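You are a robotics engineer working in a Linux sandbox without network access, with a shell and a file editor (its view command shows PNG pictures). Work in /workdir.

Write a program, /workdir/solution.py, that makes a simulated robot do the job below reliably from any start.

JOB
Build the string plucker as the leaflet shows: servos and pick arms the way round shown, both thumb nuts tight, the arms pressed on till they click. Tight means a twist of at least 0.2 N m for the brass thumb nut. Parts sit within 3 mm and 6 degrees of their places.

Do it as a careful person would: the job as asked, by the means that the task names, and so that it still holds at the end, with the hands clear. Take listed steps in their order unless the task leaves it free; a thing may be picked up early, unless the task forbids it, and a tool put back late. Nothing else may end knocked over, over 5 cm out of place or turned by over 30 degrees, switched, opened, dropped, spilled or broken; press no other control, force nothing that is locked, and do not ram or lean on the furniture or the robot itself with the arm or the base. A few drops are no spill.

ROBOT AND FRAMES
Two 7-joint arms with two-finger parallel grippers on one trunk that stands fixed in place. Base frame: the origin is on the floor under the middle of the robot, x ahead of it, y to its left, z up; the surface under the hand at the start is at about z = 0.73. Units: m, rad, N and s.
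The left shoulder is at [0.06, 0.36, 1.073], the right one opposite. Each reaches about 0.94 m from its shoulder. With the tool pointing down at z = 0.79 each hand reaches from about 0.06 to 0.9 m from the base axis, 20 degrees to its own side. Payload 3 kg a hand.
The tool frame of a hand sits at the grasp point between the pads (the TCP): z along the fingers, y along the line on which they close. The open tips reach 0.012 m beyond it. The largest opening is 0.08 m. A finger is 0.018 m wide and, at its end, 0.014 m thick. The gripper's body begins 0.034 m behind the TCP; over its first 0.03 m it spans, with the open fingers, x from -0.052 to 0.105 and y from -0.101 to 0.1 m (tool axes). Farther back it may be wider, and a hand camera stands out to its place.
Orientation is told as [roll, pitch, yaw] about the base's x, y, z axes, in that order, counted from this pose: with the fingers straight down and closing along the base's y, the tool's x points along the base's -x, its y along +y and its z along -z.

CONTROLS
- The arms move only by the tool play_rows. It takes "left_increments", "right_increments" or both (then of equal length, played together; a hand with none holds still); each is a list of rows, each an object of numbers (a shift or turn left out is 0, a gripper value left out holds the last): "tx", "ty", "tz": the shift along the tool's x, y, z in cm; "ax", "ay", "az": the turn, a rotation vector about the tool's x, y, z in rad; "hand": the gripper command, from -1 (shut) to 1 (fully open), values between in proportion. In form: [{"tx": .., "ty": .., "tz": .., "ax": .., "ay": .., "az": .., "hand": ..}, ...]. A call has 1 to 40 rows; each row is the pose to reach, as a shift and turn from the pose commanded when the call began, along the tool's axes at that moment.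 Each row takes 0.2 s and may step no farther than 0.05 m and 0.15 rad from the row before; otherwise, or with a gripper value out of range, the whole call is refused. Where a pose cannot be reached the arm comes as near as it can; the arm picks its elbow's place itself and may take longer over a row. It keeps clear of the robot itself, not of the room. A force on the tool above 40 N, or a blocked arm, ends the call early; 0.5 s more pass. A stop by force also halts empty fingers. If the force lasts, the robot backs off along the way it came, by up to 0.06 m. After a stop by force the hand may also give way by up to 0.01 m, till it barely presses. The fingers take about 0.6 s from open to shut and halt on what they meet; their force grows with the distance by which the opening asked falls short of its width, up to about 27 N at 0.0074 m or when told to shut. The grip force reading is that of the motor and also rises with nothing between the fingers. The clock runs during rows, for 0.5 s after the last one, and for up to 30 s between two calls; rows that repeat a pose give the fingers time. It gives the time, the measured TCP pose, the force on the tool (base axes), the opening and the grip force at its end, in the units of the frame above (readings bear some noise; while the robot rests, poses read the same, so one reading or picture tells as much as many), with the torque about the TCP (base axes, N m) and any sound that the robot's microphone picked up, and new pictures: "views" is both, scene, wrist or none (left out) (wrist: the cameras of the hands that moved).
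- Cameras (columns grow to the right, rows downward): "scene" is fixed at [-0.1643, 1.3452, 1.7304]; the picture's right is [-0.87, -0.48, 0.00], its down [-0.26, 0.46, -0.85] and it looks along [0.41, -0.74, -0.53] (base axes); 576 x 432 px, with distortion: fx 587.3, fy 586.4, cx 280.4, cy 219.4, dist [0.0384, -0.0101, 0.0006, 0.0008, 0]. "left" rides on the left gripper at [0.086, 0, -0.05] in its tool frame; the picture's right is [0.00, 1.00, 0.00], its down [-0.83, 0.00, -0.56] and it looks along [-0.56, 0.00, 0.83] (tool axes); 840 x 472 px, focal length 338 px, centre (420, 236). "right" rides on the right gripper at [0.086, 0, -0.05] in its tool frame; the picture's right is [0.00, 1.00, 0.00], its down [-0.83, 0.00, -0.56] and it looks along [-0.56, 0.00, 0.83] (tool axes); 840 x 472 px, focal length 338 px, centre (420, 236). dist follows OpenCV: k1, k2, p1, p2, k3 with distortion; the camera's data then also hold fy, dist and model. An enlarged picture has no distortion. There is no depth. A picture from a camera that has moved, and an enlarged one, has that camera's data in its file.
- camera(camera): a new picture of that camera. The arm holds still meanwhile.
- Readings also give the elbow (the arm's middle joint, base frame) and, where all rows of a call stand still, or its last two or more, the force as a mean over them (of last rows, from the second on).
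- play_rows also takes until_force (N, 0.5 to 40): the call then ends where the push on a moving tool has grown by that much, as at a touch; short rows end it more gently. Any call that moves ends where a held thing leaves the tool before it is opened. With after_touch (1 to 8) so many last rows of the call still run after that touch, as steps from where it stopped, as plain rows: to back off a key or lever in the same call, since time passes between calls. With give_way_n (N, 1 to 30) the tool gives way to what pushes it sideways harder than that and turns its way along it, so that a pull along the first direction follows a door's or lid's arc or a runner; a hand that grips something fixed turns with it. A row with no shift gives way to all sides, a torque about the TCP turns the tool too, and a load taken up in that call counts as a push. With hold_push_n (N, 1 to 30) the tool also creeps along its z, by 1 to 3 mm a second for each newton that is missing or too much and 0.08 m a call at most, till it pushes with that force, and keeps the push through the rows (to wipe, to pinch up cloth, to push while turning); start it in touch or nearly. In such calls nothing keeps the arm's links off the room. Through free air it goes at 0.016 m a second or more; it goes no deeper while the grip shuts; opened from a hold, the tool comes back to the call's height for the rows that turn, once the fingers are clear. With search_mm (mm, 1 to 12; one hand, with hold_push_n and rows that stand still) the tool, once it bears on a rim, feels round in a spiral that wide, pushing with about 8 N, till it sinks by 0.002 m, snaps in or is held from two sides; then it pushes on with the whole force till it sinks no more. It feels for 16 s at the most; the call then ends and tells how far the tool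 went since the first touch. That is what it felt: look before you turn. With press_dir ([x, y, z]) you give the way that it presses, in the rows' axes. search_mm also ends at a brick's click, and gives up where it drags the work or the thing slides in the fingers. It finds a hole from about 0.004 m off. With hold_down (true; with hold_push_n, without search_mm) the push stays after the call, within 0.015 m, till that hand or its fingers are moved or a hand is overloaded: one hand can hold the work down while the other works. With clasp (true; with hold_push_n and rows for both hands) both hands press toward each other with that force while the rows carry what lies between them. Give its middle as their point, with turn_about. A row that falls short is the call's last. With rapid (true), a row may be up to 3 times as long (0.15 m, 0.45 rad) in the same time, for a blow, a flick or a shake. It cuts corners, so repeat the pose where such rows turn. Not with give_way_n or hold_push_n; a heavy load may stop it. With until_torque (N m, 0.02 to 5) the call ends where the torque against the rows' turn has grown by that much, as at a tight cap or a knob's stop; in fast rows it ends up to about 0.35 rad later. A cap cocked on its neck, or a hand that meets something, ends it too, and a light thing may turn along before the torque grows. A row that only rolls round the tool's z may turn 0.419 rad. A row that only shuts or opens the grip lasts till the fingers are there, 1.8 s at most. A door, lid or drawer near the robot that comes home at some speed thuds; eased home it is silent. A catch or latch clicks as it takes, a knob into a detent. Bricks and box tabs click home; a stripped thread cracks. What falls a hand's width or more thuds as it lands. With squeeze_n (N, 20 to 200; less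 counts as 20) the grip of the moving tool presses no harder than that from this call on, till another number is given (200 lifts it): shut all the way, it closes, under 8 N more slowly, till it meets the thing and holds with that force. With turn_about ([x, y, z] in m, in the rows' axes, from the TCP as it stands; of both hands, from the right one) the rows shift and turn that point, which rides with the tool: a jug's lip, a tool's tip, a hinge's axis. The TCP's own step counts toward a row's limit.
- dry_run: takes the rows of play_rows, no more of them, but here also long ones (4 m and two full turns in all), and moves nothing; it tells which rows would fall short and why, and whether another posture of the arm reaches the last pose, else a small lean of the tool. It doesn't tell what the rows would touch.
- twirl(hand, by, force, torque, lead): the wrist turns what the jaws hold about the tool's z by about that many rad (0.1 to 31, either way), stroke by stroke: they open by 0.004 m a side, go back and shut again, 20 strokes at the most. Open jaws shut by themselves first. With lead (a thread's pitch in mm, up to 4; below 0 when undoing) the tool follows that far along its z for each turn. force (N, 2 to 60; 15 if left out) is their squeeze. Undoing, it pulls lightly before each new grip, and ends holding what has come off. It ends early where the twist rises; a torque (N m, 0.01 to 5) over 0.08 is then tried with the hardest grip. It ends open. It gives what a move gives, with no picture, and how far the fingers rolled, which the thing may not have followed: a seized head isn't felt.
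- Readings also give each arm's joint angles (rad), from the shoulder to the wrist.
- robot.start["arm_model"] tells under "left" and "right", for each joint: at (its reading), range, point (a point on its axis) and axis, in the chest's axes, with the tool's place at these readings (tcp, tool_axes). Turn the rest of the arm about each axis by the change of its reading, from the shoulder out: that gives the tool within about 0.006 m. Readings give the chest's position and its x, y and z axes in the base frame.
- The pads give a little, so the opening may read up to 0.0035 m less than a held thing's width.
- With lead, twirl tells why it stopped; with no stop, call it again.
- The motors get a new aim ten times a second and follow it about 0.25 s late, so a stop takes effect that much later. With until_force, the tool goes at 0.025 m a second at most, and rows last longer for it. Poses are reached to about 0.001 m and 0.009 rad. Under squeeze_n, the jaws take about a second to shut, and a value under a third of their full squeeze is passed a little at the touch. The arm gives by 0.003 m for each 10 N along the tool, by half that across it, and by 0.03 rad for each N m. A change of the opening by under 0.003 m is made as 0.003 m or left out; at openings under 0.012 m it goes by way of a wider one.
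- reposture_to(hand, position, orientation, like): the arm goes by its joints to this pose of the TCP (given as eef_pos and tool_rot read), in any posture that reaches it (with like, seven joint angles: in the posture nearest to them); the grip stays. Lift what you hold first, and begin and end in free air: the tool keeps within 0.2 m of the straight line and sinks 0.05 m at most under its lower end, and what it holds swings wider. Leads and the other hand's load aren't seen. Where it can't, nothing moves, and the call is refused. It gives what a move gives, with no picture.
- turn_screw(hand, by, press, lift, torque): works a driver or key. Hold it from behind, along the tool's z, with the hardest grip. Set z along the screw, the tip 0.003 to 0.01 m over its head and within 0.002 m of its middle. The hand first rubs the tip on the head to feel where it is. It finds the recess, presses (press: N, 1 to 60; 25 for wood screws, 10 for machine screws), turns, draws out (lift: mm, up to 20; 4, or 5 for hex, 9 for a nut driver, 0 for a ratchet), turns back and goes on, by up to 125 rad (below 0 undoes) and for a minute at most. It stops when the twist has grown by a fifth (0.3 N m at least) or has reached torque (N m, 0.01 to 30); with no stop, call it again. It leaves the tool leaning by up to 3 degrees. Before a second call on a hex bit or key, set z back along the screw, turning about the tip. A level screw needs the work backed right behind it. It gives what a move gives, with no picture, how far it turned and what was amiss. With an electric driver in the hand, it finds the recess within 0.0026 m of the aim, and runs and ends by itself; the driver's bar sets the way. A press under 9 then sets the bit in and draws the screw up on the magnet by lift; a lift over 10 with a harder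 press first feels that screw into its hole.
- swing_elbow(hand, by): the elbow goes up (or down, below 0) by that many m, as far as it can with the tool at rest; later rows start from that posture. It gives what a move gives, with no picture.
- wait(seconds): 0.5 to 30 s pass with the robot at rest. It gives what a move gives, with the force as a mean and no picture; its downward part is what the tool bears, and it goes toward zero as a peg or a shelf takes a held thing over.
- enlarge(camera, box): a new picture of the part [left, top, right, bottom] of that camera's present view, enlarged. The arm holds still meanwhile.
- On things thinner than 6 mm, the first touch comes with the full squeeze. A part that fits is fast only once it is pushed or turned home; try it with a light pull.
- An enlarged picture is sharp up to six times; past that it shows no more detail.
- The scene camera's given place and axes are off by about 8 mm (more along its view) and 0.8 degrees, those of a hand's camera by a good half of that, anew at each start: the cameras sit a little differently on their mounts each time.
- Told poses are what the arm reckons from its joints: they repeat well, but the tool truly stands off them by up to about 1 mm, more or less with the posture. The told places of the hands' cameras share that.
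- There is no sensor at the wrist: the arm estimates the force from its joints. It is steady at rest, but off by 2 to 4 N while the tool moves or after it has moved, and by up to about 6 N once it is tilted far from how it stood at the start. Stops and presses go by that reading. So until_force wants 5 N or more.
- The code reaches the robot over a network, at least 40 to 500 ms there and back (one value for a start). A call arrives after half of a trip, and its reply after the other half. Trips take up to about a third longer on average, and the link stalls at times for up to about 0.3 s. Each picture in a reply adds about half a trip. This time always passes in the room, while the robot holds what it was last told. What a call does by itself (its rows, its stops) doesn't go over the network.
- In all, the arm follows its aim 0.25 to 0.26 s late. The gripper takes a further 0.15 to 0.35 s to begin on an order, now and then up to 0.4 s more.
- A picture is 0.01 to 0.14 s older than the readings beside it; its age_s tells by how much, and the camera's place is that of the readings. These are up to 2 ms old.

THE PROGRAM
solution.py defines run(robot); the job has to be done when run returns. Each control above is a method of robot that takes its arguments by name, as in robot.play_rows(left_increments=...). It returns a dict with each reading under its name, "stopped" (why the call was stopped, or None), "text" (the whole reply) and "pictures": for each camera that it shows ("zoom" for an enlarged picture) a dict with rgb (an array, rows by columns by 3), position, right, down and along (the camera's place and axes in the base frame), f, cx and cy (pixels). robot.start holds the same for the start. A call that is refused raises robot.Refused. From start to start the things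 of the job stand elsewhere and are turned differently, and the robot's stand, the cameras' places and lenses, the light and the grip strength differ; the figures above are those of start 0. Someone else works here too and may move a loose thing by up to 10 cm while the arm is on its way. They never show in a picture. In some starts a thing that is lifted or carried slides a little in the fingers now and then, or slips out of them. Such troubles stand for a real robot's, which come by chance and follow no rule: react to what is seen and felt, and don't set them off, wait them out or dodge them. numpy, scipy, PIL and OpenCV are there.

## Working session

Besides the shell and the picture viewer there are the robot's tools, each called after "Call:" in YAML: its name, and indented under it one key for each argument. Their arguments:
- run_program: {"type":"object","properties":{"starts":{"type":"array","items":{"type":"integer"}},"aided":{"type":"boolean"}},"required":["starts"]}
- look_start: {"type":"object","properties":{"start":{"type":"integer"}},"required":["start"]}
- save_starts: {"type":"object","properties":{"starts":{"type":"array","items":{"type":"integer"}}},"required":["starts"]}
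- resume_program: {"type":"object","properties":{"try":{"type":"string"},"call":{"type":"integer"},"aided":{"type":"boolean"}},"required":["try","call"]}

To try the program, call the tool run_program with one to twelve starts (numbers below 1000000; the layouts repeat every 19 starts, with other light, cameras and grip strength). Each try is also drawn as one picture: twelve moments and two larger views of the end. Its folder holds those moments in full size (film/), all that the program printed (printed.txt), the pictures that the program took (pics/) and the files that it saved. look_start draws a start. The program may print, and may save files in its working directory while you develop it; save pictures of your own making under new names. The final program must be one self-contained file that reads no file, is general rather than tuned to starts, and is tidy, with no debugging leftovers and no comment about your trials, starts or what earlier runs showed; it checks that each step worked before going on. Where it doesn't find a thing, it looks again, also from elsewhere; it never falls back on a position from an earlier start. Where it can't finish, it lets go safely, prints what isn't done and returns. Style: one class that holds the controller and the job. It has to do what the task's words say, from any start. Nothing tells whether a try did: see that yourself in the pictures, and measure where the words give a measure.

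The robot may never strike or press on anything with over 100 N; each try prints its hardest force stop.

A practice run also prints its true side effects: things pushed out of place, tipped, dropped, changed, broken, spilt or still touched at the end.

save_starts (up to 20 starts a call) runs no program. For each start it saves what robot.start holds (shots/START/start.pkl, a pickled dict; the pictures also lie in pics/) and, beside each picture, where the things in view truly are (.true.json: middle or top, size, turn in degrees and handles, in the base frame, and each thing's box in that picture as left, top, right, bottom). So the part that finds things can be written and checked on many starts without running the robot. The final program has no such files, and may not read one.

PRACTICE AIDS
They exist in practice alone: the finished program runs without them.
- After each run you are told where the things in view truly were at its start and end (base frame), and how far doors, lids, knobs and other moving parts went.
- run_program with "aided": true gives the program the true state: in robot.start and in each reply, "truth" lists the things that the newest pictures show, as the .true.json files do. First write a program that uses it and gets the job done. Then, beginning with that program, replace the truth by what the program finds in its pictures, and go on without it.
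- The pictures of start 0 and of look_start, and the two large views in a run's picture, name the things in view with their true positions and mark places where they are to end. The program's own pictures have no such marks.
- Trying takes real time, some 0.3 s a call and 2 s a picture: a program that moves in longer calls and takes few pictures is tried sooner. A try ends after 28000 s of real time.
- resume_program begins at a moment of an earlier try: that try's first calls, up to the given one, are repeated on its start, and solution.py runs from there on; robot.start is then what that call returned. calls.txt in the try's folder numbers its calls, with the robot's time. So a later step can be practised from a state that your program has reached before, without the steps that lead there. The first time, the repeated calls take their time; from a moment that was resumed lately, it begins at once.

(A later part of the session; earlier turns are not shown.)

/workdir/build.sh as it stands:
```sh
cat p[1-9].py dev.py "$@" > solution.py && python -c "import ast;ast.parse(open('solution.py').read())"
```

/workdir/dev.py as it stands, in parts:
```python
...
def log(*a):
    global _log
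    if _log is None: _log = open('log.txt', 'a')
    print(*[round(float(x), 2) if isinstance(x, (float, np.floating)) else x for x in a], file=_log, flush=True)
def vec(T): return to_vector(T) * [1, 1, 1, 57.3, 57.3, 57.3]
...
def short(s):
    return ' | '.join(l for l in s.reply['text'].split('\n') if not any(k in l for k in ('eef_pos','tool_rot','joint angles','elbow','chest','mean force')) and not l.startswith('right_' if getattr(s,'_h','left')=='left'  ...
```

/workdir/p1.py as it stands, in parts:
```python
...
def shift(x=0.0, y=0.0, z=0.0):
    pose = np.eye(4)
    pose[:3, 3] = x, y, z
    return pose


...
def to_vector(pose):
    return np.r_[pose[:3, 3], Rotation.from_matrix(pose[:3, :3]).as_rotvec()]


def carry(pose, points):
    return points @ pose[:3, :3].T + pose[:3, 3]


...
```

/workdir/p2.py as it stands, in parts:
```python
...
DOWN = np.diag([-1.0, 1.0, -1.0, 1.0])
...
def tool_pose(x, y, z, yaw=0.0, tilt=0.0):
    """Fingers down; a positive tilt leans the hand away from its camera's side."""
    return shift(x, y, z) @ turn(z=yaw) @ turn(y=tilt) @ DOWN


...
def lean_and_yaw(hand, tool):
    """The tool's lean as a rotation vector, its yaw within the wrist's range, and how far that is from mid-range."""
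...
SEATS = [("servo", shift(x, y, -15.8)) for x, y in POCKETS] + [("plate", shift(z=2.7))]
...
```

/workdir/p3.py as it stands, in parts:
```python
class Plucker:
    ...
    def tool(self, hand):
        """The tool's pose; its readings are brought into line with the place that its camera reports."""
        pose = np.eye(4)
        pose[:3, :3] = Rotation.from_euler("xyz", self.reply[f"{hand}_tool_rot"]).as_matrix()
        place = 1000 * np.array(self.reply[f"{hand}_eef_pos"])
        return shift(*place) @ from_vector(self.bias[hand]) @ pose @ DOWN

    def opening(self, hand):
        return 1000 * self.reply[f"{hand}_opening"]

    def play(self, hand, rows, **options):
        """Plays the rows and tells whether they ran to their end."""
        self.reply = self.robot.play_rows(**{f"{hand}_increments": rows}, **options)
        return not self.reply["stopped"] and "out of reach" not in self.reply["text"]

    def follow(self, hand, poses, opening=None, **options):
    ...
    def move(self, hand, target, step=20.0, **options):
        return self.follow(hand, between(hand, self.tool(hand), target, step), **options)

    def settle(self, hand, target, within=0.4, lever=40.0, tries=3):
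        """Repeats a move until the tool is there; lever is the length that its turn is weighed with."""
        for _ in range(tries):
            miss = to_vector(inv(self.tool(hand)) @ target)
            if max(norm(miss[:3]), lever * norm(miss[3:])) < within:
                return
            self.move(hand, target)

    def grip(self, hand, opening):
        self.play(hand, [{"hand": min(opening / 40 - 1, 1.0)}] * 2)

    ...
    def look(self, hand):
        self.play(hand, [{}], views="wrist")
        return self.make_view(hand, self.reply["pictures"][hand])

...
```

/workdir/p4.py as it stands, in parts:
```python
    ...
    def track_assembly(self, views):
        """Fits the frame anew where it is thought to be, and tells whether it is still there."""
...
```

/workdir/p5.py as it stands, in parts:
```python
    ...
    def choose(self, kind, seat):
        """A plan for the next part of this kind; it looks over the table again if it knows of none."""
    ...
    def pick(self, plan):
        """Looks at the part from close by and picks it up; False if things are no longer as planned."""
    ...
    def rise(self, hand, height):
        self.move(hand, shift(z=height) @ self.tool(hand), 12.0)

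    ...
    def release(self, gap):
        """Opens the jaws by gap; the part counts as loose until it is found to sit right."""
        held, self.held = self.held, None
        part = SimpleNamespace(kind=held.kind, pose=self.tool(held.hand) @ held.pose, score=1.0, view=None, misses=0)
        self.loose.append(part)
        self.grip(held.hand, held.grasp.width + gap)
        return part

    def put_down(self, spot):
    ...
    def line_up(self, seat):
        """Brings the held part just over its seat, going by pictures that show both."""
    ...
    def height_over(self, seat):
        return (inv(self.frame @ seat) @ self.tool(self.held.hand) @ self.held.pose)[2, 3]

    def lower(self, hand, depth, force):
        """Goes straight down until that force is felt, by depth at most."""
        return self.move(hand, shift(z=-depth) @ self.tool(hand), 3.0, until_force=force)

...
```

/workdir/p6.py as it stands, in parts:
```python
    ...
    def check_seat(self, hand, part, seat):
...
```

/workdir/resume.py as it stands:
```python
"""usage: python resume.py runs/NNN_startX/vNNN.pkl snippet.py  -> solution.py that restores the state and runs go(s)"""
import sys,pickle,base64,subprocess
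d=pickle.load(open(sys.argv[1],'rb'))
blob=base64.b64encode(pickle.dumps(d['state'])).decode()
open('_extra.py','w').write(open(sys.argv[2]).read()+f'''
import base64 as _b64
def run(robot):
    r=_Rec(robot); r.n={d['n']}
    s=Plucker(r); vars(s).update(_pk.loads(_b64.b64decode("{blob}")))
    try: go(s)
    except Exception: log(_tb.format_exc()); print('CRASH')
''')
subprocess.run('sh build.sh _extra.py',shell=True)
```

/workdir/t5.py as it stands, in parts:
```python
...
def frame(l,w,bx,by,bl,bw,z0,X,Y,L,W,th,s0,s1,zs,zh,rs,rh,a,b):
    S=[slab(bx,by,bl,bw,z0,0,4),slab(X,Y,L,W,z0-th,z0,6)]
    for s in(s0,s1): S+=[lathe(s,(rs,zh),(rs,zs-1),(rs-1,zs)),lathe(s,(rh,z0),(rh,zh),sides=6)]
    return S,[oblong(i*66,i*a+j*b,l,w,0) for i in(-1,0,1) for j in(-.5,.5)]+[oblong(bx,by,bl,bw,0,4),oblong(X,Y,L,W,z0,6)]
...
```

```bash
cd /workdir && cut -c1-200 runs/014_start0/log.txt; ls runs/014_start0/*.pkl
```

```text
start 358.8 [-0.38  0.41 23.86] [-0.4   0.95] -0.98 [-0.8, 0.9, 2.0] 0.03 25.2
turned 360.6 [-0.49  0.32 23.76] [-0.72  0.82] -2.2 [-1.2, -0.2, 1.3] -0.01 25.2
back 364.6 [-0.3   0.3  23.66] [-0.72  0.82] 0.41 [-1.2, 0.2, 0.0] 0.01 33.2
[('plu', [0.643, 0.105, 0.753], -82.0), ('bra', [0.629, 0.23, 0.775], -14.0)]
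shut 367.2 [-0.54  0.74 22.06] [0.22 0.18] 0.39 [-1.3, 0.0, 0.3] -0.02 25.1
turned 370.8 [-0.72  0.16 21.76] [ 0.02 -0.08] -1.98 [-4.6, 0.5, 0.9] 0.01 25.1
back 374.7 [-0.64  0.75 21.66] [0.18 0.07] 0.42 [-1.1, 1.1, 0.7] 0.02 33.1
[('plu', [0.643, 0.105, 0.753], -82.0), ('bra', [0.629, 0.23, 0.774], -174.0)]
shut 377.2 [-0.46  0.63 21.86] [0.13 0.05] 0.41 [-1.0, 0.6, 1.0] 0.09 25.1
turned 380.0 [-0.53  0.13 21.76] [ 0.12 -0.02] -1.98 [-1.1, 0.7, 1.0] 0.01 25.1
back 383.6 [-0.02  0.16 22.26] [-0.04  0.02] 0.41 [-0.6, 0.3, 0.4] -0.04 33.1
[('plu', [0.643, 0.105, 0.753], -82.0), ('bra', [0.629, 0.23, 0.774], 25.0)]
shut 386.4 [-0.73  0.87 21.86] [-0.06  0.13] 0.4 [-1.0, -1.1, 0.5] -0.07 24.6
turned 391.2 [-0.59 -0.36 21.46] [-0.14 -0.04] -1.98 [-2.7, 0.4, 0.8] -0.03 24.6
back 394.6 [-0.97  0.6  21.66] [-0.02 -0.09] 0.41 [-1.6, 0.4, 0.9] -0.06 32.6
[('plu', [0.643, 0.105, 0.753], -82.0), ('bra', [0.63, 0.231, 0.773], -135.0)]
shut 397.1 [-0.54  0.03 21.56] [-0.04  0.02] 0.41 [-1.4, 0.0, 1.4] -0.06 25.2
turned 401.4 [-0.87  0.58 21.26] [ 0.12 -0.02] -1.98 [-4.2, 4.8, 0.8] -0.09 25.2
back 405.9 [-0.85 -0.02 21.16] [-0.04  0.02] 0.42 [-1.1, -0.1, 0.5] -0.03 33.2
[('plu', [0.643, 0.105, 0.753], -82.0), ('bra', [0.63, 0.231, 0.773], 65.0)]
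shut 408.5 [-0.47  1.23 22.36] [-0.06  0.13] 0.41 [-1.4, 1.5, 0.3] -0.05 25.0
turned 412.8 [-0.33  0.1  21.86] [-0.14 -0.04] -1.98 [-3.3, 3.1, 0.2] -0.08 25.0
back 416.5 [-0.02  0.87 22.16] [-0.1  -0.23] 0.41 [-0.9, 1.4, -0.3] -0.1 33.0
[('plu', [0.644, 0.105, 0.753], -83.0), ('bra', [0.63, 0.231, 0.773], -96.0)]
shut 419.1 [ 0.04  0.56 22.06] [0.08 0.57] 0.42 [-0.7, 0.5, 0.1] -0.02 24.7
turned 421.8 [-0.48  0.43 21.46] [0.34 0.51] -1.98 [1.9, 2.1, 0.7] -0.02 24.6
back 425.4 [ 0.19  0.94 21.36] [0.2 0.3] 0.41 [-1.2, -0.2, 0.8] -0.04 32.6
[('plu', [0.643, 0.105, 0.753], -82.0), ('bra', [0.629, 0.23, 0.772], 104.0)]
shut 428.2 [-0.62  0.15 21.46] [-0.15 -0.  ] 0.4 [-0.6, 0.6, 0.9] 0.02 25.1
turned 431.0 [-0.82 -0.53 21.06] [0.11 0.11] -1.97 [-1.4, 0.2, 0.6] 0.02 25.1
back 434.7 [-0.55 -0.07 21.56] [-0.32 -0.04] 0.41 [-1.3, 0.7, 0.6] -0.06 33.1
[('plu', [0.643, 0.105, 0.753], -82.0), ('bra', [0.629, 0.231, 0.772], -55.0)]
shut 437.1 [-0.64  0.75 22.06] [0.22 0.18] 0.41 [-0.9, 0.6, -0.1] -0.05 25.0
turned 440.7 [-0.66 -0.86 21.66] [0.22 0.04] -1.98 [-6.0, 1.9, 2.5] 0.0 25.0
back 444.6 [-1.14  0.82 21.56] [ 0.1  -0.07] 0.41 [-1.1, -0.5, -0.1] -0.05 33.0
[('plu', [0.643, 0.105, 0.753], -82.0), ('bra', [0.629, 0.231, 0.771], 144.0)]
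shut 447.2 [-0.08 -0.33 21.86] [ 0.1  -0.07] 0.41 [-0.3, 1.9, 0.2] 0.04 24.6
turned 450.0 [-0.24 -0.01 21.56] [0.09 0.36] -1.97 [-2.6, 4.3, 1.2] -0.03 24.6
back 454.3 [-0.16  0.59 21.76] [-0.06  0.13] 0.42 [-0.4, 0.7, 0.7] -0.04 32.6
[('plu', [0.643, 0.105, 0.753], -82.0), ('bra', [0.629, 0.23, 0.771], -16.0)]
shut 456.9 [ 0.21  0.33 21.56] [-0.08  0.24] 0.41 [-0.6, 0.5, 0.5] -0.02 25.1
turned 460.0 [ 0.16 -1.48 21.25] [0.22 0.03] -1.98 [-2.2, -0.9, 1.4] -0.04 25.1
back 463.7 [-1.11  0.31 21.56] [0.05 0.15] 0.41 [-0.7, -0.6, -0.6] -0.01 33.1
[('plu', [0.643, 0.105, 0.753], -82.0), ('bra', [0.628, 0.23, 0.77], -176.0)]
shut 466.3 [ 0.41 -0.4  21.66] [ 0.28 -0.16] 0.4 [-1.0, 1.0, -0.7] -0.01 25.0
turned 469.4 [ 0.37 -0.7  21.35] [-0.04  0.02] -1.97 [-4.3, 1.5, 1.4] 0.01 25.0
back 473.1 [ 0.99  0.13 21.16] [-0.09 -0.29] 0.41 [-1.1, -0.3, 1.1] -0.08 33.0
[('plu', [0.643, 0.104, 0.753], -82.0), ('bra', [0.629, 0.229, 0.77], 24.0)]
shut 475.7 [-0.4   0.31 22.66] [0.49 0.  ] 0.41 [-1.4, -0.9, 1.3] 0.03 24.6
turned 478.4 [-0.45 -0.79 22.26] [ 0.12 -0.02] -1.98 [-4.9, -1.3, 1.3] -0.02 24.6
back 482.2 [-0.75  0.67 22.56] [0.11 0.16] 0.41 [-1.6, 0.4, 0.5] -0.03 32.6
[('plu', [0.643, 0.105, 0.753], -82.0), ('bra', [0.629, 0.23, 0.769], -135.0)]
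shut 484.8 [-0.4  -0.39 21.26] [0.11 0.16] 0.41 [-1.2, 1.0, 0.8] 0.0 25.1
turned 487.6 [-0.82  0.18 20.86] [0.21 0.16] -1.98 [-3.0, 3.6, 0.7] -0.06 25.1
back 491.2 [-0.06 -0.13 21.26] [-0.02 -0.09] 0.41 [-0.8, 1.2, -0.3] -0.05 33.1
[('plu', [0.643, 0.105, 0.753], -82.0), ('bra', [0.629, 0.23, 0.769], 65.0)]
shut 493.8 [-0.5   1.04 22.06] [-0.02 -0.1 ] 0.4 [-1.2, -0.1, 0.0] -0.08 25.0
   #257 play_rows stopped in row 9 (left hand): the torque grew by the amount asked; the commanded pose is now the measured one {}
turned 497.8 [-0.42  0.92 22.06] [ 0.12 -0.05] -1.41 [-3.1, 1.0, 1.7] -0.03 24.5
rest 499.1 [-0.42  0.92 22.06] [ 0.12 -0.05] -1.41 [-2.9, 3.4, 2.4] 0.0 24.5
[('plu', [0.644, 0.105, 0.753], -82.0), ('bra', [0.63, 0.231, 0.769], -62.0)]
step 500.6 [-0.43  0.83 21.96] [0.22 0.03] -1.46 [-3.2, 5.4, 1.4] 0.1 24.5
[('plu', [0.644, 0.105, 0.753], -82.0), ('bra', [0.63, 0.231, 0.769], -65.0)]
step 502.1 [-0.43  0.83 21.96] [0.35 0.01] -1.51 [-1.5, 4.1, 1.1] 0.1 24.5
[('plu', [0.644, 0.105, 0.753], -82.0), ('bra', [0.63, 0.231, 0.769], -69.0)]
step 503.5 [-0.43  0.83 21.96] [-0.   -0.14] -1.57 [-3.7, 3.9, 1.4] 0.13 24.5
[('plu', [0.644, 0.105, 0.753], -82.0), ('bra', [0.63, 0.231, 0.769], -72.0)]
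step 505.0 [-0.34  0.71 21.96] [-0.1  -0.08] -1.61 [-3.7, 3.9, 1.9] 0.3 24.6
[('plu', [0.644, 0.105, 0.753], -82.0), ('bra', [0.63, 0.231, 0.769], -74.0)]
step 506.5 [ 0.07  0.05 22.16] [-0.11 -0.07] -1.67 [-3.0, 0.7, 1.5] 0.25 24.8
[('plu', [0.644, 0.105, 0.753], -82.0), ('bra', [0.63, 0.231, 0.769], -75.0)]
step 507.9 [-0.13  0.08 22.16] [-0.19 -0.15] -1.72 [-3.9, 3.6, 1.0] 0.2 25.0
[('plu', [0.644, 0.105, 0.753], -82.0), ('bra', [0.63, 0.231, 0.769], -75.0)]
step 509.4 [-0.06 -0.14 22.16] [0.16 0.06] -1.77 [-1.5, 1.1, 0.6] 0.17 25.0
[('plu', [0.644, 0.105, 0.753], -82.0), ('bra', [0.63, 0.231, 0.769], -75.0)]
step 510.9 [-0.06 -0.14 22.16] [-0.03  0.18] -1.82 [-5.7, 2.3, 1.7] 0.1 25.0
[('plu', [0.644, 0.105, 0.753], -82.0), ('bra', [0.63, 0.231, 0.769], -76.0)]
back 515.7 [ 0.08  0.15 22.56] [ 0.27 -0.03] 0.43 [-1.0, 0.5, 0.7] -0.11 32.9
[('plu', [0.644, 0.105, 0.753], -82.0), ('bra', [0.63, 0.231, 0.769], -76.0)]
shut 518.1 [-0.26  1.31 21.36] [-0.22 -0.25] 0.42 [-1.7, 2.3, 1.0] -0.1 25.1
runs/014_start0/v271.pkl
```

```bash
cd /workdir && export OPENBLAS_NUM_THREADS=1; cat > s0.py <<'E'
def tr(s,names=('brass thumb nut','plucker frame')):
    return [(t['name'][:3],t['centre'],t['yaw']) for t in (s.reply['truth']['things'] if isinstance(s.reply['truth'],dict) else s.reply['truth']) if t['name'] in names and t['centre'][2]>.745]
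E
cat s0.py - > s1.py <<'E'
def go(s):
    hand='left'; seat=SEATS[7][1]
    def st(tag): log(tag, vec(inv(s.frame@seat)@s.tool(hand)@DOWN), s.reply['left_wrist_force'], s.reply['left_wrist_torque'][2], s.opening(hand), s.reply['left_gripper_force'], tr(s) if tag=='step' else '', [l for l in s.reply['text'].split('\n') if 'sound' in l or 'crack' in l])
    ax=s.tool(hand); yaw=to_vector(s.frame)[5]
    s.grip(hand,34)
    s.move(hand,tool_pose(*ax[:3,3],yaw+.6))
    s.settle(hand,tool_pose(*ax[:2,3],s.frame[2,3]+9+12,yaw+.6)); st('open')
    s.grip(hand,0); st('shut')
    for i in range(18):
        s.play(hand,[{'az':.03},{'az':.06},{'az':.06}],views='wrist'); st('step')
    s.look(hand)
    s.grip(hand,34); st('open')
    s.held=None; s.built=SEATS[:8]
    s.rise(hand,40)
    v=s.look(hand); log(s.track_assembly([v]))
    for kind,seat in SEATS[9:11]:
        plan=s.choose(kind,seat)
        while not s.pick(plan): plan=s.choose(kind,seat)
        s.line_up(plan.seat); s._h=hand=plan.hand
        s.lower(hand, s.height_over(seat) + 3, 6)
        log('  arm at', s.height_over(seat),short(s))
        s.look(hand)
        for k in range(8):
            s.play(hand,[{'tz':.06},{'tz':.12},{'tz':.12}])
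            log('  press', s.height_over(seat),short(s))
        s.look(hand)
        s.play(hand,[{'tz':-.4}])
        s.check_seat(hand,s.release(3),seat)
E
python resume.py runs/014_start0/v271.pkl s1.py
```

```text
(no output)
```

Call:
resume_program:
  try: "014_start0"
  call: 271
  aided: true

```text
start 0: the program ran to its end; ended at 627 s after 68 calls; force stops 0; side effects: pl arm3 is still touched; picture: runs/015_start0/film.png
truly, at the start (base frame, m): plucker frame middle [0.645, 0.105, 0.753], turned -83.0 degrees; clamp plate middle [0.775, 0.11, 0.737], turned -90.0 degrees; mini servo middle [0.516, 0.178, 0.749], turned -1.0 degrees; mini servo middle [0.511, 0.398, 0.749], turned 42.0 degrees; mini servo middle [0.439, 0.143, 0.749], turned 69.0 degrees; mini servo middle [0.782, 0.307, 0.749], turned -139.0 degrees; mini servo middle [0.6, 0.351, 0.749], turned 83.0 degrees; mini servo middle [0.678, 0.441, 0.749], turned 127.0 degrees; pick arm middle [0.529, -0.128, 0.743], turned 66.0 degrees; pick arm middle [0.704, -0.117, 0.743], turned 108.0 degrees; pick arm middle [0.61, -0.109, 0.743], turned -137.0 degrees; pick arm middle [0.795, -0.077, 0.743], turned 65.0 degrees; pick arm middle [0.44, 0.074, 0.743], turned 98.0 degrees; pick arm middle [0.781, -0.21, 0.743], turned -73.0 degrees; brass thumb nut middle [0.507, 0.082, 0.737], turned 149.0 degrees; brass thumb nut middle [0.67, -0.273, 0.737], turned -21.0 degrees
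truly, at the end (base frame, m): plucker frame middle [0.644, 0.105, 0.753], turned -83.0 degrees; clamp plate middle [0.646, 0.106, 0.765], turned -83.0 degrees; mini servo middle [0.61, 0.182, 0.758], turned -82.0 degrees; mini servo middle [0.642, 0.186, 0.758], turned -82.0 degrees; mini servo middle [0.63, 0.118, 0.758], turned -83.0 degrees; mini servo middle [0.648, 0.053, 0.758], turned -83.0 degrees; mini servo middle [0.68, 0.057, 0.758], turned -83.0 degrees; mini servo middle [0.661, 0.121, 0.758], turned -83.0 degrees; pick arm middle [0.529, -0.128, 0.743], turned 66.0 degrees; pick arm middle [0.704, -0.117, 0.743], turned 108.0 degrees; pick arm middle [0.795, -0.077, 0.764], turned 66.0 degrees; pick arm middle [0.44, 0.074, 0.743], turned 98.0 degrees; pick arm middle [0.645, 0.166, 0.786], turned -82.0 degrees; brass thumb nut middle [0.63, 0.231, 0.769], turned -86.0 degrees; brass thumb nut middle [0.67, -0.273, 0.737], turned -21.0 degrees; plucker leaflet middle [0.926, 0.11, 0.863], turned -90.0 degrees
CRASH
```

```bash
cd /workdir && cut -c1-300 runs/015_start0/log.txt; ls runs/015_start0/*.pkl
```

```text
open [-0.39  1.07 15.34  0.06 -0.02 34.1 ] [-0.7, 0.9, 0.7] 0.12 34.1 0.0  []
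shut [-0.29  1.05 15.24  0.06 -0.02 34.1 ] [-0.9, 1.3, 0.6] 0.09 25.3 27.3  []
step [-0.29  1.05 15.24  0.11  0.01 31.23] [-2.3, 1.0, 1.1] 0.09 25.2 27.4 [('plu', [0.644, 0.105, 0.753], -82.0), ('bra', [0.63, 0.23, 0.769], -76.0)] []
step [-0.29  1.05 15.24  0.1   0.03 27.63] [-1.8, 1.3, 1.2] 0.11 25.0 27.3 [('plu', [0.644, 0.105, 0.753], -82.0), ('bra', [0.63, 0.23, 0.769], -76.0)] []
step [-0.18  1.14 15.24  0.14  0.05 23.84] [-2.1, 0.8, 1.1] -0.09 24.8 27.1 [('plu', [0.644, 0.105, 0.753], -82.0), ('bra', [0.63, 0.23, 0.769], -76.0)] []
step [-0.19  1.04 15.24  0.17  0.19 20.69] [-2.3, 1.1, 1.3] 0.18 24.8 27.3 [('plu', [0.644, 0.105, 0.753], -82.0), ('bra', [0.63, 0.23, 0.769], -76.0)] []
step [-0.19  1.04 15.24  0.16  0.2  17.6 ] [-2.7, 0.4, 0.9] 0.24 24.8 27.0 [('plu', [0.644, 0.105, 0.753], -82.0), ('bra', [0.63, 0.23, 0.769], -78.0)] []
step [-0.19  1.04 15.24  0.17  0.1  14.05] [-2.0, 0.2, 0.9] 0.18 24.8 26.9 [('plu', [0.644, 0.105, 0.753], -82.0), ('bra', [0.63, 0.23, 0.769], -81.0)] []
step [-0.19  1.04 15.24  0.09  0.22 10.72] [-2.1, 0.5, 1.1] 0.2 24.8 26.7 [('plu', [0.644, 0.105, 0.753], -82.0), ('bra', [0.63, 0.23, 0.769], -83.0)] []
step [-0.29  1.05 15.24  0.13  0.35  7.23] [-0.2, 1.3, 0.3] 0.24 25.0 26.9 [('plu', [0.644, 0.105, 0.753], -82.0), ('bra', [0.63, 0.23, 0.769], -84.0)] []
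step [-0.1   1.03 15.24  0.13  0.36  3.62] [1.4, -0.1, 0.6] 0.24 25.2 26.7 [('plu', [0.644, 0.105, 0.753], -82.0), ('bra', [0.63, 0.23, 0.769], -84.0)] []
step [-0.29  1.05 15.24  0.13 -0.09  0.18] [-0.3, -0.1, 0.6] 0.11 25.3 26.8 [('plu', [0.644, 0.105, 0.753], -82.0), ('bra', [0.63, 0.23, 0.769], -84.0)] []
step [-0.21  0.94 15.24  0.11 -0.02 -3.6 ] [-0.7, 0.4, 0.3] 0.11 25.3 26.3 [('plu', [0.644, 0.105, 0.753], -82.0), ('bra', [0.63, 0.23, 0.769], -85.0)] []
step [-0.31  0.95 15.34  0.16  0.1  -6.98] [-1.9, 0.9, 0.8] 0.09 25.2 27.0 [('plu', [0.644, 0.105, 0.753], -82.0), ('bra', [0.63, 0.23, 0.769], -85.0)] []
step [ -0.51   0.98  15.34   0.09   0.12 -10.19] [-0.6, 0.9, -0.1] 0.02 25.1 26.9 [('plu', [0.644, 0.105, 0.753], -82.0), ('bra', [0.63, 0.23, 0.769], -85.0)] []
step [ -0.11   0.93  15.34   0.18   0.06 -13.97] [-0.1, 1.1, 0.1] -0.02 25.0 26.4 [('plu', [0.644, 0.105, 0.753], -82.0), ('bra', [0.63, 0.23, 0.769], -85.0)] []
step [ -0.31   0.95  15.34   0.18   0.18 -16.95] [-1.5, 1.2, 0.3] 0.03 24.8 27.2 [('plu', [0.644, 0.105, 0.753], -82.0), ('bra', [0.63, 0.23, 0.769], -85.0)] []
step [ -0.33   0.76  15.24   0.17   0.18 -20.16] [-1.1, 1.4, -0.2] 0.32 24.8 27.3 [('plu', [0.644, 0.105, 0.753], -82.0), ('bra', [0.63, 0.23, 0.769], -85.0)] []
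step [ -0.04   0.72  15.24   0.16   0.19 -23.77] [-2.6, 1.9, 1.7] 0.18 25.0 27.4 [('plu', [0.644, 0.105, 0.753], -82.0), ('bra', [0.63, 0.23, 0.769], -86.0)] []
step [ -0.15   0.63  15.24   0.17   0.31 -27.5 ] [-2.5, 1.9, 1.9] 0.1 25.2 27.8 [('plu', [0.644, 0.105, 0.753], -82.0), ('bra', [0.63, 0.23, 0.769], -86.0)] []
open [ -0.13   0.82  14.99   0.11   0.14 -27.63] [-1.4, 0.7, 0.0] -0.06 34.2 0.0  []
  #299 frame [0.91, 0.91] [-0.18  0.2   0.44  0.26 -0.04 -0.33]
True
#299 t=559 8 g(776,-198,-74)0.79 right cost 4.31 w 14 tilt -0.2 False cpu 2.8
  #308 pick True g(778,-198,-73)0.93 z 730.25 [ 1.31 -0.    0.64  0.06 -0.15  0.15]
  #310 load [0.95, 0.95, 0.95] [ 1.15  0.11  0.13  0.32 -1.3   0.26] op 13.1
  #310 frame [0.83, 0.85] [-0.44  3.06  0.69  0.02 -0.12 -0.04]
   #313 enlarge None {'1.79 times; it has an f, cx and cy of its own': ''}
  #313 load [0.99, 0.99, 0.99] [ 1.98 -0.04 -0.49  0.11 -0.58  0.34] op 13.1
  #313 frame [0.88, 0.86] [ 0.12 -0.57  0.36  0.02 -0.01 -0.27]
  #318 lined [ 0.6   0.17  6.52  0.2  -0.43  0.35]
   #319 play_rows stopped in row 5 (right hand): the force on the tool changed by as much as was asked; the commanded pose now l {}
  arm at 1.22 time_s: 595.8 | right_wrist_force: [1.0, 0.5, 1.8] | right_wrist_torque: [0.14, 0.1, -0.09] | right_opening: 0.0131 | right_gripper_force: 27.3 | right joints allow a turn about the tool's z of: [3.316, -2.793] | stopped in row 5 (right hand): the force on the tool changed by as much a
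  press 0.9 time_s: 598.3 | right_wrist_force: [0.8, 0.3, 3.3] | right_wrist_torque: [0.14, 0.15, -0.09] | right_opening: 0.0131 | right_gripper_force: 27.1 | right joints allow a turn about the tool's z of: [3.316, -2.793]
  press 0.9 time_s: 599.6 | right_wrist_force: [0.2, -0.1, 5.1] | right_wrist_torque: [0.12, 0.16, -0.09] | right_opening: 0.0131 | right_gripper_force: 27.0 | right joints allow a turn about the tool's z of: [3.316, -2.793]
  press 0.9 time_s: 600.9 | right_wrist_force: [-0.6, -0.3, 6.6] | right_wrist_torque: [0.09, 0.16, -0.09] | right_opening: 0.0131 | right_gripper_force: 26.8 | right joints allow a turn about the tool's z of: [3.316, -2.793]
  press 0.8 time_s: 602.3 | right_wrist_force: [-2.9, -2.3, 9.7] | right_wrist_torque: [0.08, 0.19, -0.09] | right_opening: 0.0131 | right_gripper_force: 26.8 | right joints allow a turn about the tool's z of: [3.316, -2.793]
  press 0.79 time_s: 603.6 | right_wrist_force: [-0.5, -0.7, 11.0] | right_wrist_torque: [0.06, 0.22, -0.08] | right_opening: 0.0131 | right_gripper_force: 26.8 | right joints allow a turn about the tool's z of: [3.316, -2.793]
  press 0.8 time_s: 605.0 | right_wrist_force: [-3.3, -5.6, 12.7] | right_wrist_torque: [0.09, 0.29, -0.11] | right_opening: 0.0131 | right_gripper_force: 27.6 | right joints allow a turn about the tool's z of: [3.316, -2.793]
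  press 0.7 time_s: 606.4 | right_wrist_force: [-1.6, -4.4, 13.8] | right_wrist_torque: [0.1, 0.29, -0.14] | right_opening: 0.0131 | right_gripper_force: 27.1 | right joints allow a turn about the tool's z of: [3.316, -2.793]
  press 0.7 time_s: 607.7 | right_wrist_force: [-2.4, -5.0, 15.4] | right_wrist_torque: [0.07, 0.3, -0.14] | right_opening: 0.0131 | right_gripper_force: 27.2 | right joints allow a turn about the tool's z of: [3.316, -2.793]
  #333 frame [0.81, 0.81] [ 0.1   0.56 -0.3  -0.21  0.05  0.24]
  check 0.97 [ 0.62  0.48  1.89  0.19 -0.31  0.2 ]
#333 t=614 9 g(788,-88,65)0.89 right cost 6.9 w 14 tilt -0.2 [527.76   0.   730.     0.     0.     0.  ] cpu 6.97
  #339 pick True g(792,-87,65)0.96 z 730.11 [ 0.02  0.   -0.14 -0.05  0.14 -0.18]
Traceback (most recent call last):
  File "solution.py", line 1212, in run
    try: go(s)
         ~~^^^
  File "solution.py", line 1197, in go
    s.line_up(plan.seat); s._h=hand=plan.hand
    ~~~~~~~~~^^^^^^^^^^^
  File "solution.py", line 1161, in g
    try: r = f(s, *a, **k)
             ~^^^^^^^^^^^^
  File "solution.py", line 1014, in line_up
    self.travel(hand, over(30 if kind in ("servo", "green", "orange") else 14))
                      ~~~~^^^^^^^^^^^^^^^^^^^^^^^^^^^^^^^^^^^^^^^^^^^^^^^^^^^^
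  File "solution.py", line 1012, in over
    return self.frame @ shift(z=ENTRY[kind] + height) @ seat @ inv(self.held.pose)
           ~~~~~~~~~~~~~~~~~~~~~~~~~~~~~~~~~~~~~~~~~~~^~~~~~
ValueError: matmul: Input operand 1 does not have enough dimensions (has 0, gufunc core with signature (n?,k),(k,m?)->(n?,m?) requires 1)

runs/015_start0/v296.pkl
runs/015_start0/v299.pkl
runs/015_start0/v302.pkl
runs/015_start0/v310.pkl
runs/015_start0/v313.pkl
runs/015_start0/v320.pkl
runs/015_start0/v329.pkl
runs/015_start0/v333.pkl
runs/015_start0/v335.pkl
```

```bash
cd /workdir && export OPENBLAS_NUM_THREADS=1; cat s0.py - > s1.py <<'E'
def go(s):
    hand='left'; seat=SEATS[7][1]
    def st(tag): log(tag, vec(inv(s.frame@seat)@s.tool(hand)@DOWN), s.reply['left_wrist_force'], s.reply['left_wrist_torque'][2], s.opening(hand), tr(s), [l for l in s.reply['text'].split('\n') if 'sound' in l or 'crack' in l])
    ax=s.tool(hand); yaw=to_vector(s.frame)[5]
    for tag,dx,tip,step in [('slow',0,9,.04),('fast',0,9,.4),('slow',0,9,.04),('high',0,12.5,.04),('low',0,7.2,.04),('off3',3,9,.04),('off-3',-3,9,.04),('off6',6,9,.04),('off-6',-6,9,.04)]:
        s.grip(hand,34)
        P=lambda a: tool_pose(*ax[:2,3],s.frame[2,3]+tip+12,yaw+a)@shift(dx)
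        s.move(hand,P(.5)); s.settle(hand,P(.5))
        s.grip(hand,0)
        s.follow(hand,[P(a) for a in np.arange(.5-min(step,.14),-.5,-min(step,.14))],views='wrist'); st(tag)
    s.look(hand)
E
python resume.py runs/015_start0/v296.pkl s1.py
```

```text
(no output)
```

Call:
resume_program:
  try: "015_start0"
  call: 296
  aided: true

```text
start 0: the program ran to its end; ended at 680 s after 63 calls; force stops 0; side effects: pl nut0 is still touched; picture: runs/016_start0/film.png
truly, at the start (base frame, m): plucker frame middle [0.645, 0.105, 0.753], turned -83.0 degrees; clamp plate middle [0.775, 0.11, 0.737], turned -90.0 degrees; mini servo middle [0.516, 0.178, 0.749], turned -1.0 degrees; mini servo middle [0.511, 0.398, 0.749], turned 42.0 degrees; mini servo middle [0.439, 0.143, 0.749], turned 69.0 degrees; mini servo middle [0.782, 0.307, 0.749], turned -139.0 degrees; mini servo middle [0.6, 0.351, 0.749], turned 83.0 degrees; mini servo middle [0.678, 0.441, 0.749], turned 127.0 degrees; pick arm middle [0.529, -0.128, 0.743], turned 66.0 degrees; pick arm middle [0.704, -0.117, 0.743], turned 108.0 degrees; pick arm middle [0.61, -0.109, 0.743], turned -137.0 degrees; pick arm middle [0.795, -0.077, 0.743], turned 65.0 degrees; pick arm middle [0.44, 0.074, 0.743], turned 98.0 degrees; pick arm middle [0.781, -0.21, 0.743], turned -73.0 degrees; brass thumb nut middle [0.507, 0.082, 0.737], turned 149.0 degrees; brass thumb nut middle [0.67, -0.273, 0.737], turned -21.0 degrees
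truly, at the end (base frame, m): plucker frame middle [0.643, 0.104, 0.753], turned -83.0 degrees; clamp plate middle [0.646, 0.105, 0.764], turned -83.0 degrees; mini servo middle [0.61, 0.181, 0.758], turned -83.0 degrees; mini servo middle [0.642, 0.185, 0.758], turned -83.0 degrees; mini servo middle [0.629, 0.116, 0.758], turned -83.0 degrees; mini servo middle [0.648, 0.052, 0.758], turned -83.0 degrees; mini servo middle [0.679, 0.056, 0.758], turned -83.0 degrees; mini servo middle [0.66, 0.12, 0.758], turned -83.0 degrees; pick arm middle [0.529, -0.128, 0.743], turned 66.0 degrees; pick arm middle [0.704, -0.117, 0.743], turned 108.0 degrees; pick arm middle [0.61, -0.109, 0.743], turned -137.0 degrees; pick arm middle [0.44, 0.074, 0.743], turned 98.0 degrees; pick arm middle [0.781, -0.21, 0.743], turned -73.0 degrees; brass thumb nut middle [0.631, 0.229, 0.769], turned -111.0 degrees; brass thumb nut middle [0.67, -0.273, 0.737], turned -21.0 degrees; plucker leaflet middle [0.926, 0.11, 0.863], turned -90.0 degrees
```

```bash
cd /workdir && cut -c1-300 runs/016_start0/log.txt; cat s0.py - > s1.py <<'E'
def go(s):
    s._h=hand='right'; seat=SEATS[9][1]
    for k in range(10):
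        s.play(hand,[{'tz':.06},{'tz':.12},{'tz':.12}],views='wrist')
        log('  press', s.height_over(seat),short(s),tr(s,['pick arm']))
    s.look(hand)
    s.play(hand,[{'tz':-.4}]); log('  back', s.height_over(seat),short(s))
    s.check_seat(hand,s.release(3),seat)
E
python resume.py runs/015_start0/v329.pkl s1.py
```

```text
slow [ -0.4    1.06  15.09   0.17   0.36 -26.14] [0.7, 1.1, 0.9] 0.27 25.0 [('plu', [0.644, 0.105, 0.753], -82.0), ('bra', [0.63, 0.23, 0.769], -88.0)] []
fast [  0.09   0.99  14.89   0.23   0.64 -27.28] [0.9, 1.1, 0.7] 0.26 25.1 [('plu', [0.644, 0.105, 0.753], -83.0), ('bra', [0.63, 0.23, 0.769], -88.0)] []
slow [  0.07   0.09  14.69   0.04   0.33 -25.85] [-2.1, 0.3, 1.6] 0.46 25.0 [('plu', [0.643, 0.105, 0.753], -82.0), ('bra', [0.629, 0.23, 0.769], -89.0)] []
high [  0.22   0.36  18.39   0.23   0.11 -25.91] [-1.1, -0.2, 1.4] 0.35 24.7 [('plu', [0.643, 0.105, 0.753], -82.0), ('bra', [0.63, 0.23, 0.769], -91.0)] []
low [ -0.79   1.22  13.19   0.07   0.44 -25.96] [-0.6, 0.2, 1.7] 0.21 25.4 [('plu', [0.644, 0.105, 0.753], -83.0), ('bra', [0.63, 0.231, 0.769], -109.0)] []
off3 [ -2.74   1.69  14.9    0.31  -0.03 -26.14] [-2.1, 0.2, 2.2] 0.1 25.4 [('plu', [0.643, 0.105, 0.753], -82.0), ('bra', [0.63, 0.231, 0.769], -109.0)] []
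off-3 [  2.88  -0.8   14.88   0.14   0.25 -26.14] [-2.2, 0.7, 2.6] 0.17 25.3 [('plu', [0.643, 0.105, 0.753], -82.0), ('bra', [0.63, 0.23, 0.769], -110.0)] []
off6 [ -8.24   5.68  15.82   0.09   0.55 -26.13] [0.4, 7.9, 3.8] 0.11 24.1 [('plu', [0.643, 0.103, 0.753], -83.0), ('bra', [0.63, 0.229, 0.769], -110.0)] []
off-6 [  5.15  -0.41  15.78   0.25   0.22 -26.14] [4.7, -0.2, 1.4] 0.16 25.2 [('plu', [0.643, 0.104, 0.753], -83.0), ('bra', [0.631, 0.229, 0.769], -111.0)] []
```

Call:
resume_program:
  try: "015_start0"
  call: 329
  aided: true

```text
start 0: the program ran to its end; ended at 631 s after 15 calls; force stops 0; side effects: none; picture: runs/017_start0/film.png
truly, at the start (base frame, m): plucker frame middle [0.645, 0.105, 0.753], turned -83.0 degrees; clamp plate middle [0.775, 0.11, 0.737], turned -90.0 degrees; mini servo middle [0.516, 0.178, 0.749], turned -1.0 degrees; mini servo middle [0.511, 0.398, 0.749], turned 42.0 degrees; mini servo middle [0.439, 0.143, 0.749], turned 69.0 degrees; mini servo middle [0.782, 0.307, 0.749], turned -139.0 degrees; mini servo middle [0.6, 0.351, 0.749], turned 83.0 degrees; mini servo middle [0.678, 0.441, 0.749], turned 127.0 degrees; pick arm middle [0.529, -0.128, 0.743], turned 66.0 degrees; pick arm middle [0.704, -0.117, 0.743], turned 108.0 degrees; pick arm middle [0.61, -0.109, 0.743], turned -137.0 degrees; pick arm middle [0.795, -0.077, 0.743], turned 65.0 degrees; pick arm middle [0.44, 0.074, 0.743], turned 98.0 degrees; pick arm middle [0.781, -0.21, 0.743], turned -73.0 degrees; brass thumb nut middle [0.507, 0.082, 0.737], turned 149.0 degrees; brass thumb nut middle [0.67, -0.273, 0.737], turned -21.0 degrees
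truly, at the end (base frame, m): plucker frame middle [0.644, 0.105, 0.753], turned -82.0 degrees; clamp plate middle [0.647, 0.106, 0.765], turned -82.0 degrees; mini servo middle [0.61, 0.182, 0.758], turned -82.0 degrees; mini servo middle [0.642, 0.186, 0.758], turned -82.0 degrees; mini servo middle [0.63, 0.118, 0.758], turned -83.0 degrees; mini servo middle [0.661, 0.122, 0.758], turned -83.0 degrees; pick arm middle [0.529, -0.128, 0.743], turned 66.0 degrees; pick arm middle [0.44, 0.074, 0.743], turned 98.0 degrees; pick arm middle [0.645, 0.167, 0.785], turned -82.0 degrees; brass thumb nut middle [0.63, 0.231, 0.769], turned -86.0 degrees; brass thumb nut middle [0.67, -0.273, 0.737], turned -21.0 degrees; plucker leaflet middle [0.926, 0.11, 0.863], turned -90.0 degrees; purple plug middle [0.583, 0.56, 0.735], turned 90.0 degrees; orange plug middle [0.575, 0.616, 0.735], turned 90.0 degrees; green plug middle [0.567, 0.672, 0.735], turned 90.0 degrees
```

```bash
cd /workdir && sed 's/right joints allow[^|]*]//; s/right_//g' runs/017_start0/log.txt | cut -c1-330
```

```text
  press 0.62 time_s: 610.1 | wrist_force: [-3.2, -5.7, 17.3] | wrist_torque: [0.06, 0.3, -0.14] | opening: 0.0131 | gripper_force: 27.0 | 
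  press 0.52 time_s: 611.6 | wrist_force: [-4.1, -6.5, 18.6] | wrist_torque: [0.06, 0.3, -0.14] | opening: 0.0131 | gripper_force: 27.1 | 
  press 0.52 time_s: 613.0 | wrist_force: [-6.1, -8.0, 22.1] | wrist_torque: [0.04, 0.29, -0.14] | opening: 0.0131 | gripper_force: 27.3 | 
  press -1.17 time_s: 614.5 | wrist_force: [-7.5, -8.2, 20.6] | wrist_torque: [0.2, 0.09, -0.18] | opening: 0.0133 | gripper_force: 27.1 | 
  press -1.17 time_s: 615.9 | wrist_force: [-7.9, -8.7, 22.5] | wrist_torque: [0.19, 0.11, -0.18] | opening: 0.0132 | gripper_force: 26.6 | 
  press -1.27 time_s: 617.4 | wrist_force: [-9.0, -9.3, 24.2] | wrist_torque: [0.17, 0.1, -0.18] | opening: 0.0132 | gripper_force: 26.8 | 
  press -1.37 time_s: 618.9 | wrist_force: [-9.6, -9.8, 25.7] | wrist_torque: [0.16, 0.1, -0.18] | opening: 0.0132 | gripper_force: 27.3 | 
   #337 play_rows None {'heard': 'snap'}
  press -2.17 time_s: 620.3 | wrist_force: [-9.3, -11.9, 26.6] | wrist_torque: [0.06, 0.23, -0.19] | opening: 0.0132 | gripper_force: 26.8 |  | heard: snap [('pic', [0.645, 0.167, 0.785], -82.0)]
  press -4.97 time_s: 621.8 | wrist_force: [-9.2, -10.6, 28.8] | wrist_torque: [-0.07, 0.37, -0.19] | opening: 0.0134 | gripper_force: 27.3 | 
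  press -4.87 time_s: 623.3 | wrist_force: [-7.9, -8.9, 28.8] | wrist_torque: [-0.07, 0.37, -0.19] | opening: 0.0133 | gripper_force: 27.1 | 
  back -4.71 time_s: 625.4 | wrist_force: [-4.8, -6.1, 22.3] | wrist_torque: [-0.01, 0.31, -0.18] | opening: 0.0133 | gripper_force: 27.5 | 
  #344 frame [0.88, 0.88] [-0.12  0.62  0.14 -0.28 -0.05  0.16]
  check 0.96 [ 0.2   0.19  0.22  0.26 -0.08  0.19]
```

```bash
cd /workdir && export OPENBLAS_NUM_THREADS=1; cat s0.py - > s1.py <<'E'
def go(s):
    s._h=hand='right'; seat=SEATS[9][1]
    def st(tag): log(tag, vec(inv(s.frame@seat)@s.tool(hand)@DOWN), short(s), tr(s,['pick arm']) if s.reply['pictures'] else '')
    for k in range(4):
        kind,seat=SEATS[[9,12,13,14][k]]
        if k:
            while True:
                plan=s.choose(kind,seat)
                if s.pick(plan):
                    if plan.spot is None: break
                    s.put_down(plan.spot)
            s.line_up(plan.seat); s._h=hand=plan.hand
            s.lower(hand, s.height_over(seat) + 8, 8); log('  arm at', s.height_over(seat))
        part=s.release(4)
        yaw=lean_and_yaw(hand,s.tool(hand))[1]
        top=tool_pose(*carry(s.frame@seat,np.array([0,0,13+12+1.])),yaw)
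        s.rise(hand,18); s.move(hand,shift(z=4)@top); s.settle(hand,shift(z=4)@top,.7); s.grip(hand,0); s.look(hand); st('over')
        if k==0: s.play(hand,[{}]*12,hold_push_n=30,views='wrist')
        if k==1: s.lower(hand,32,30)
        if k==2: s.play(hand,[{}]*12,hold_push_n=30,give_way_n=3,views='wrist')
        if k==3:
            for f in (10,14,18,22,26,30): s.play(hand,[{}]*6,hold_push_n=f); st(f)
        st('pressed')
        s.look(hand); st('look')
        s.check_seat(hand,part,seat); st('up')
E
python resume.py runs/015_start0/v320.pkl s1.py
```

```text
(no output)
```

Call:
resume_program:
  try: "015_start0"
  call: 320
  aided: true

```text
start 0: the program ran to its end; ended at 775 s after 106 calls; force stops 0; side effects: none; picture: runs/018_start0/film.png
truly, at the start (base frame, m): plucker frame middle [0.645, 0.105, 0.753], turned -83.0 degrees; clamp plate middle [0.775, 0.11, 0.737], turned -90.0 degrees; mini servo middle [0.516, 0.178, 0.749], turned -1.0 degrees; mini servo middle [0.511, 0.398, 0.749], turned 42.0 degrees; mini servo middle [0.439, 0.143, 0.749], turned 69.0 degrees; mini servo middle [0.782, 0.307, 0.749], turned -139.0 degrees; mini servo middle [0.6, 0.351, 0.749], turned 83.0 degrees; mini servo middle [0.678, 0.441, 0.749], turned 127.0 degrees; pick arm middle [0.529, -0.128, 0.743], turned 66.0 degrees; pick arm middle [0.704, -0.117, 0.743], turned 108.0 degrees; pick arm middle [0.61, -0.109, 0.743], turned -137.0 degrees; pick arm middle [0.795, -0.077, 0.743], turned 65.0 degrees; pick arm middle [0.44, 0.074, 0.743], turned 98.0 degrees; pick arm middle [0.781, -0.21, 0.743], turned -73.0 degrees; brass thumb nut middle [0.507, 0.082, 0.737], turned 149.0 degrees; brass thumb nut middle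 [0.67, -0.273, 0.737], turned -21.0 degrees
truly, at the end (base frame, m): plucker frame middle [0.644, 0.105, 0.753], turned -83.0 degrees; clamp plate middle [0.647, 0.106, 0.765], turned -82.0 degrees; mini servo middle [0.61, 0.182, 0.758], turned -82.0 degrees; mini servo middle [0.642, 0.186, 0.758], turned -83.0 degrees; mini servo middle [0.629, 0.117, 0.758], turned -83.0 degrees; mini servo middle [0.649, 0.053, 0.758], turned -82.0 degrees; mini servo middle [0.68, 0.057, 0.758], turned -83.0 degrees; mini servo middle [0.661, 0.122, 0.758], turned -83.0 degrees; pick arm middle [0.651, 0.033, 0.785], turned -82.0 degrees; pick arm middle [0.632, 0.097, 0.785], turned -83.0 degrees; pick arm middle [0.613, 0.162, 0.785], turned -82.0 degrees; pick arm middle [0.795, -0.077, 0.743], turned 65.0 degrees; pick arm middle [0.44, 0.074, 0.743], turned 98.0 degrees; pick arm middle [0.645, 0.166, 0.785], turned -82.0 degrees; brass thumb nut middle [0.63, 0.231, 0.769], turned -86.0 degrees; brass thumb nut middle [0.67, -0.273, 0.737], turned -21.0 degrees
```

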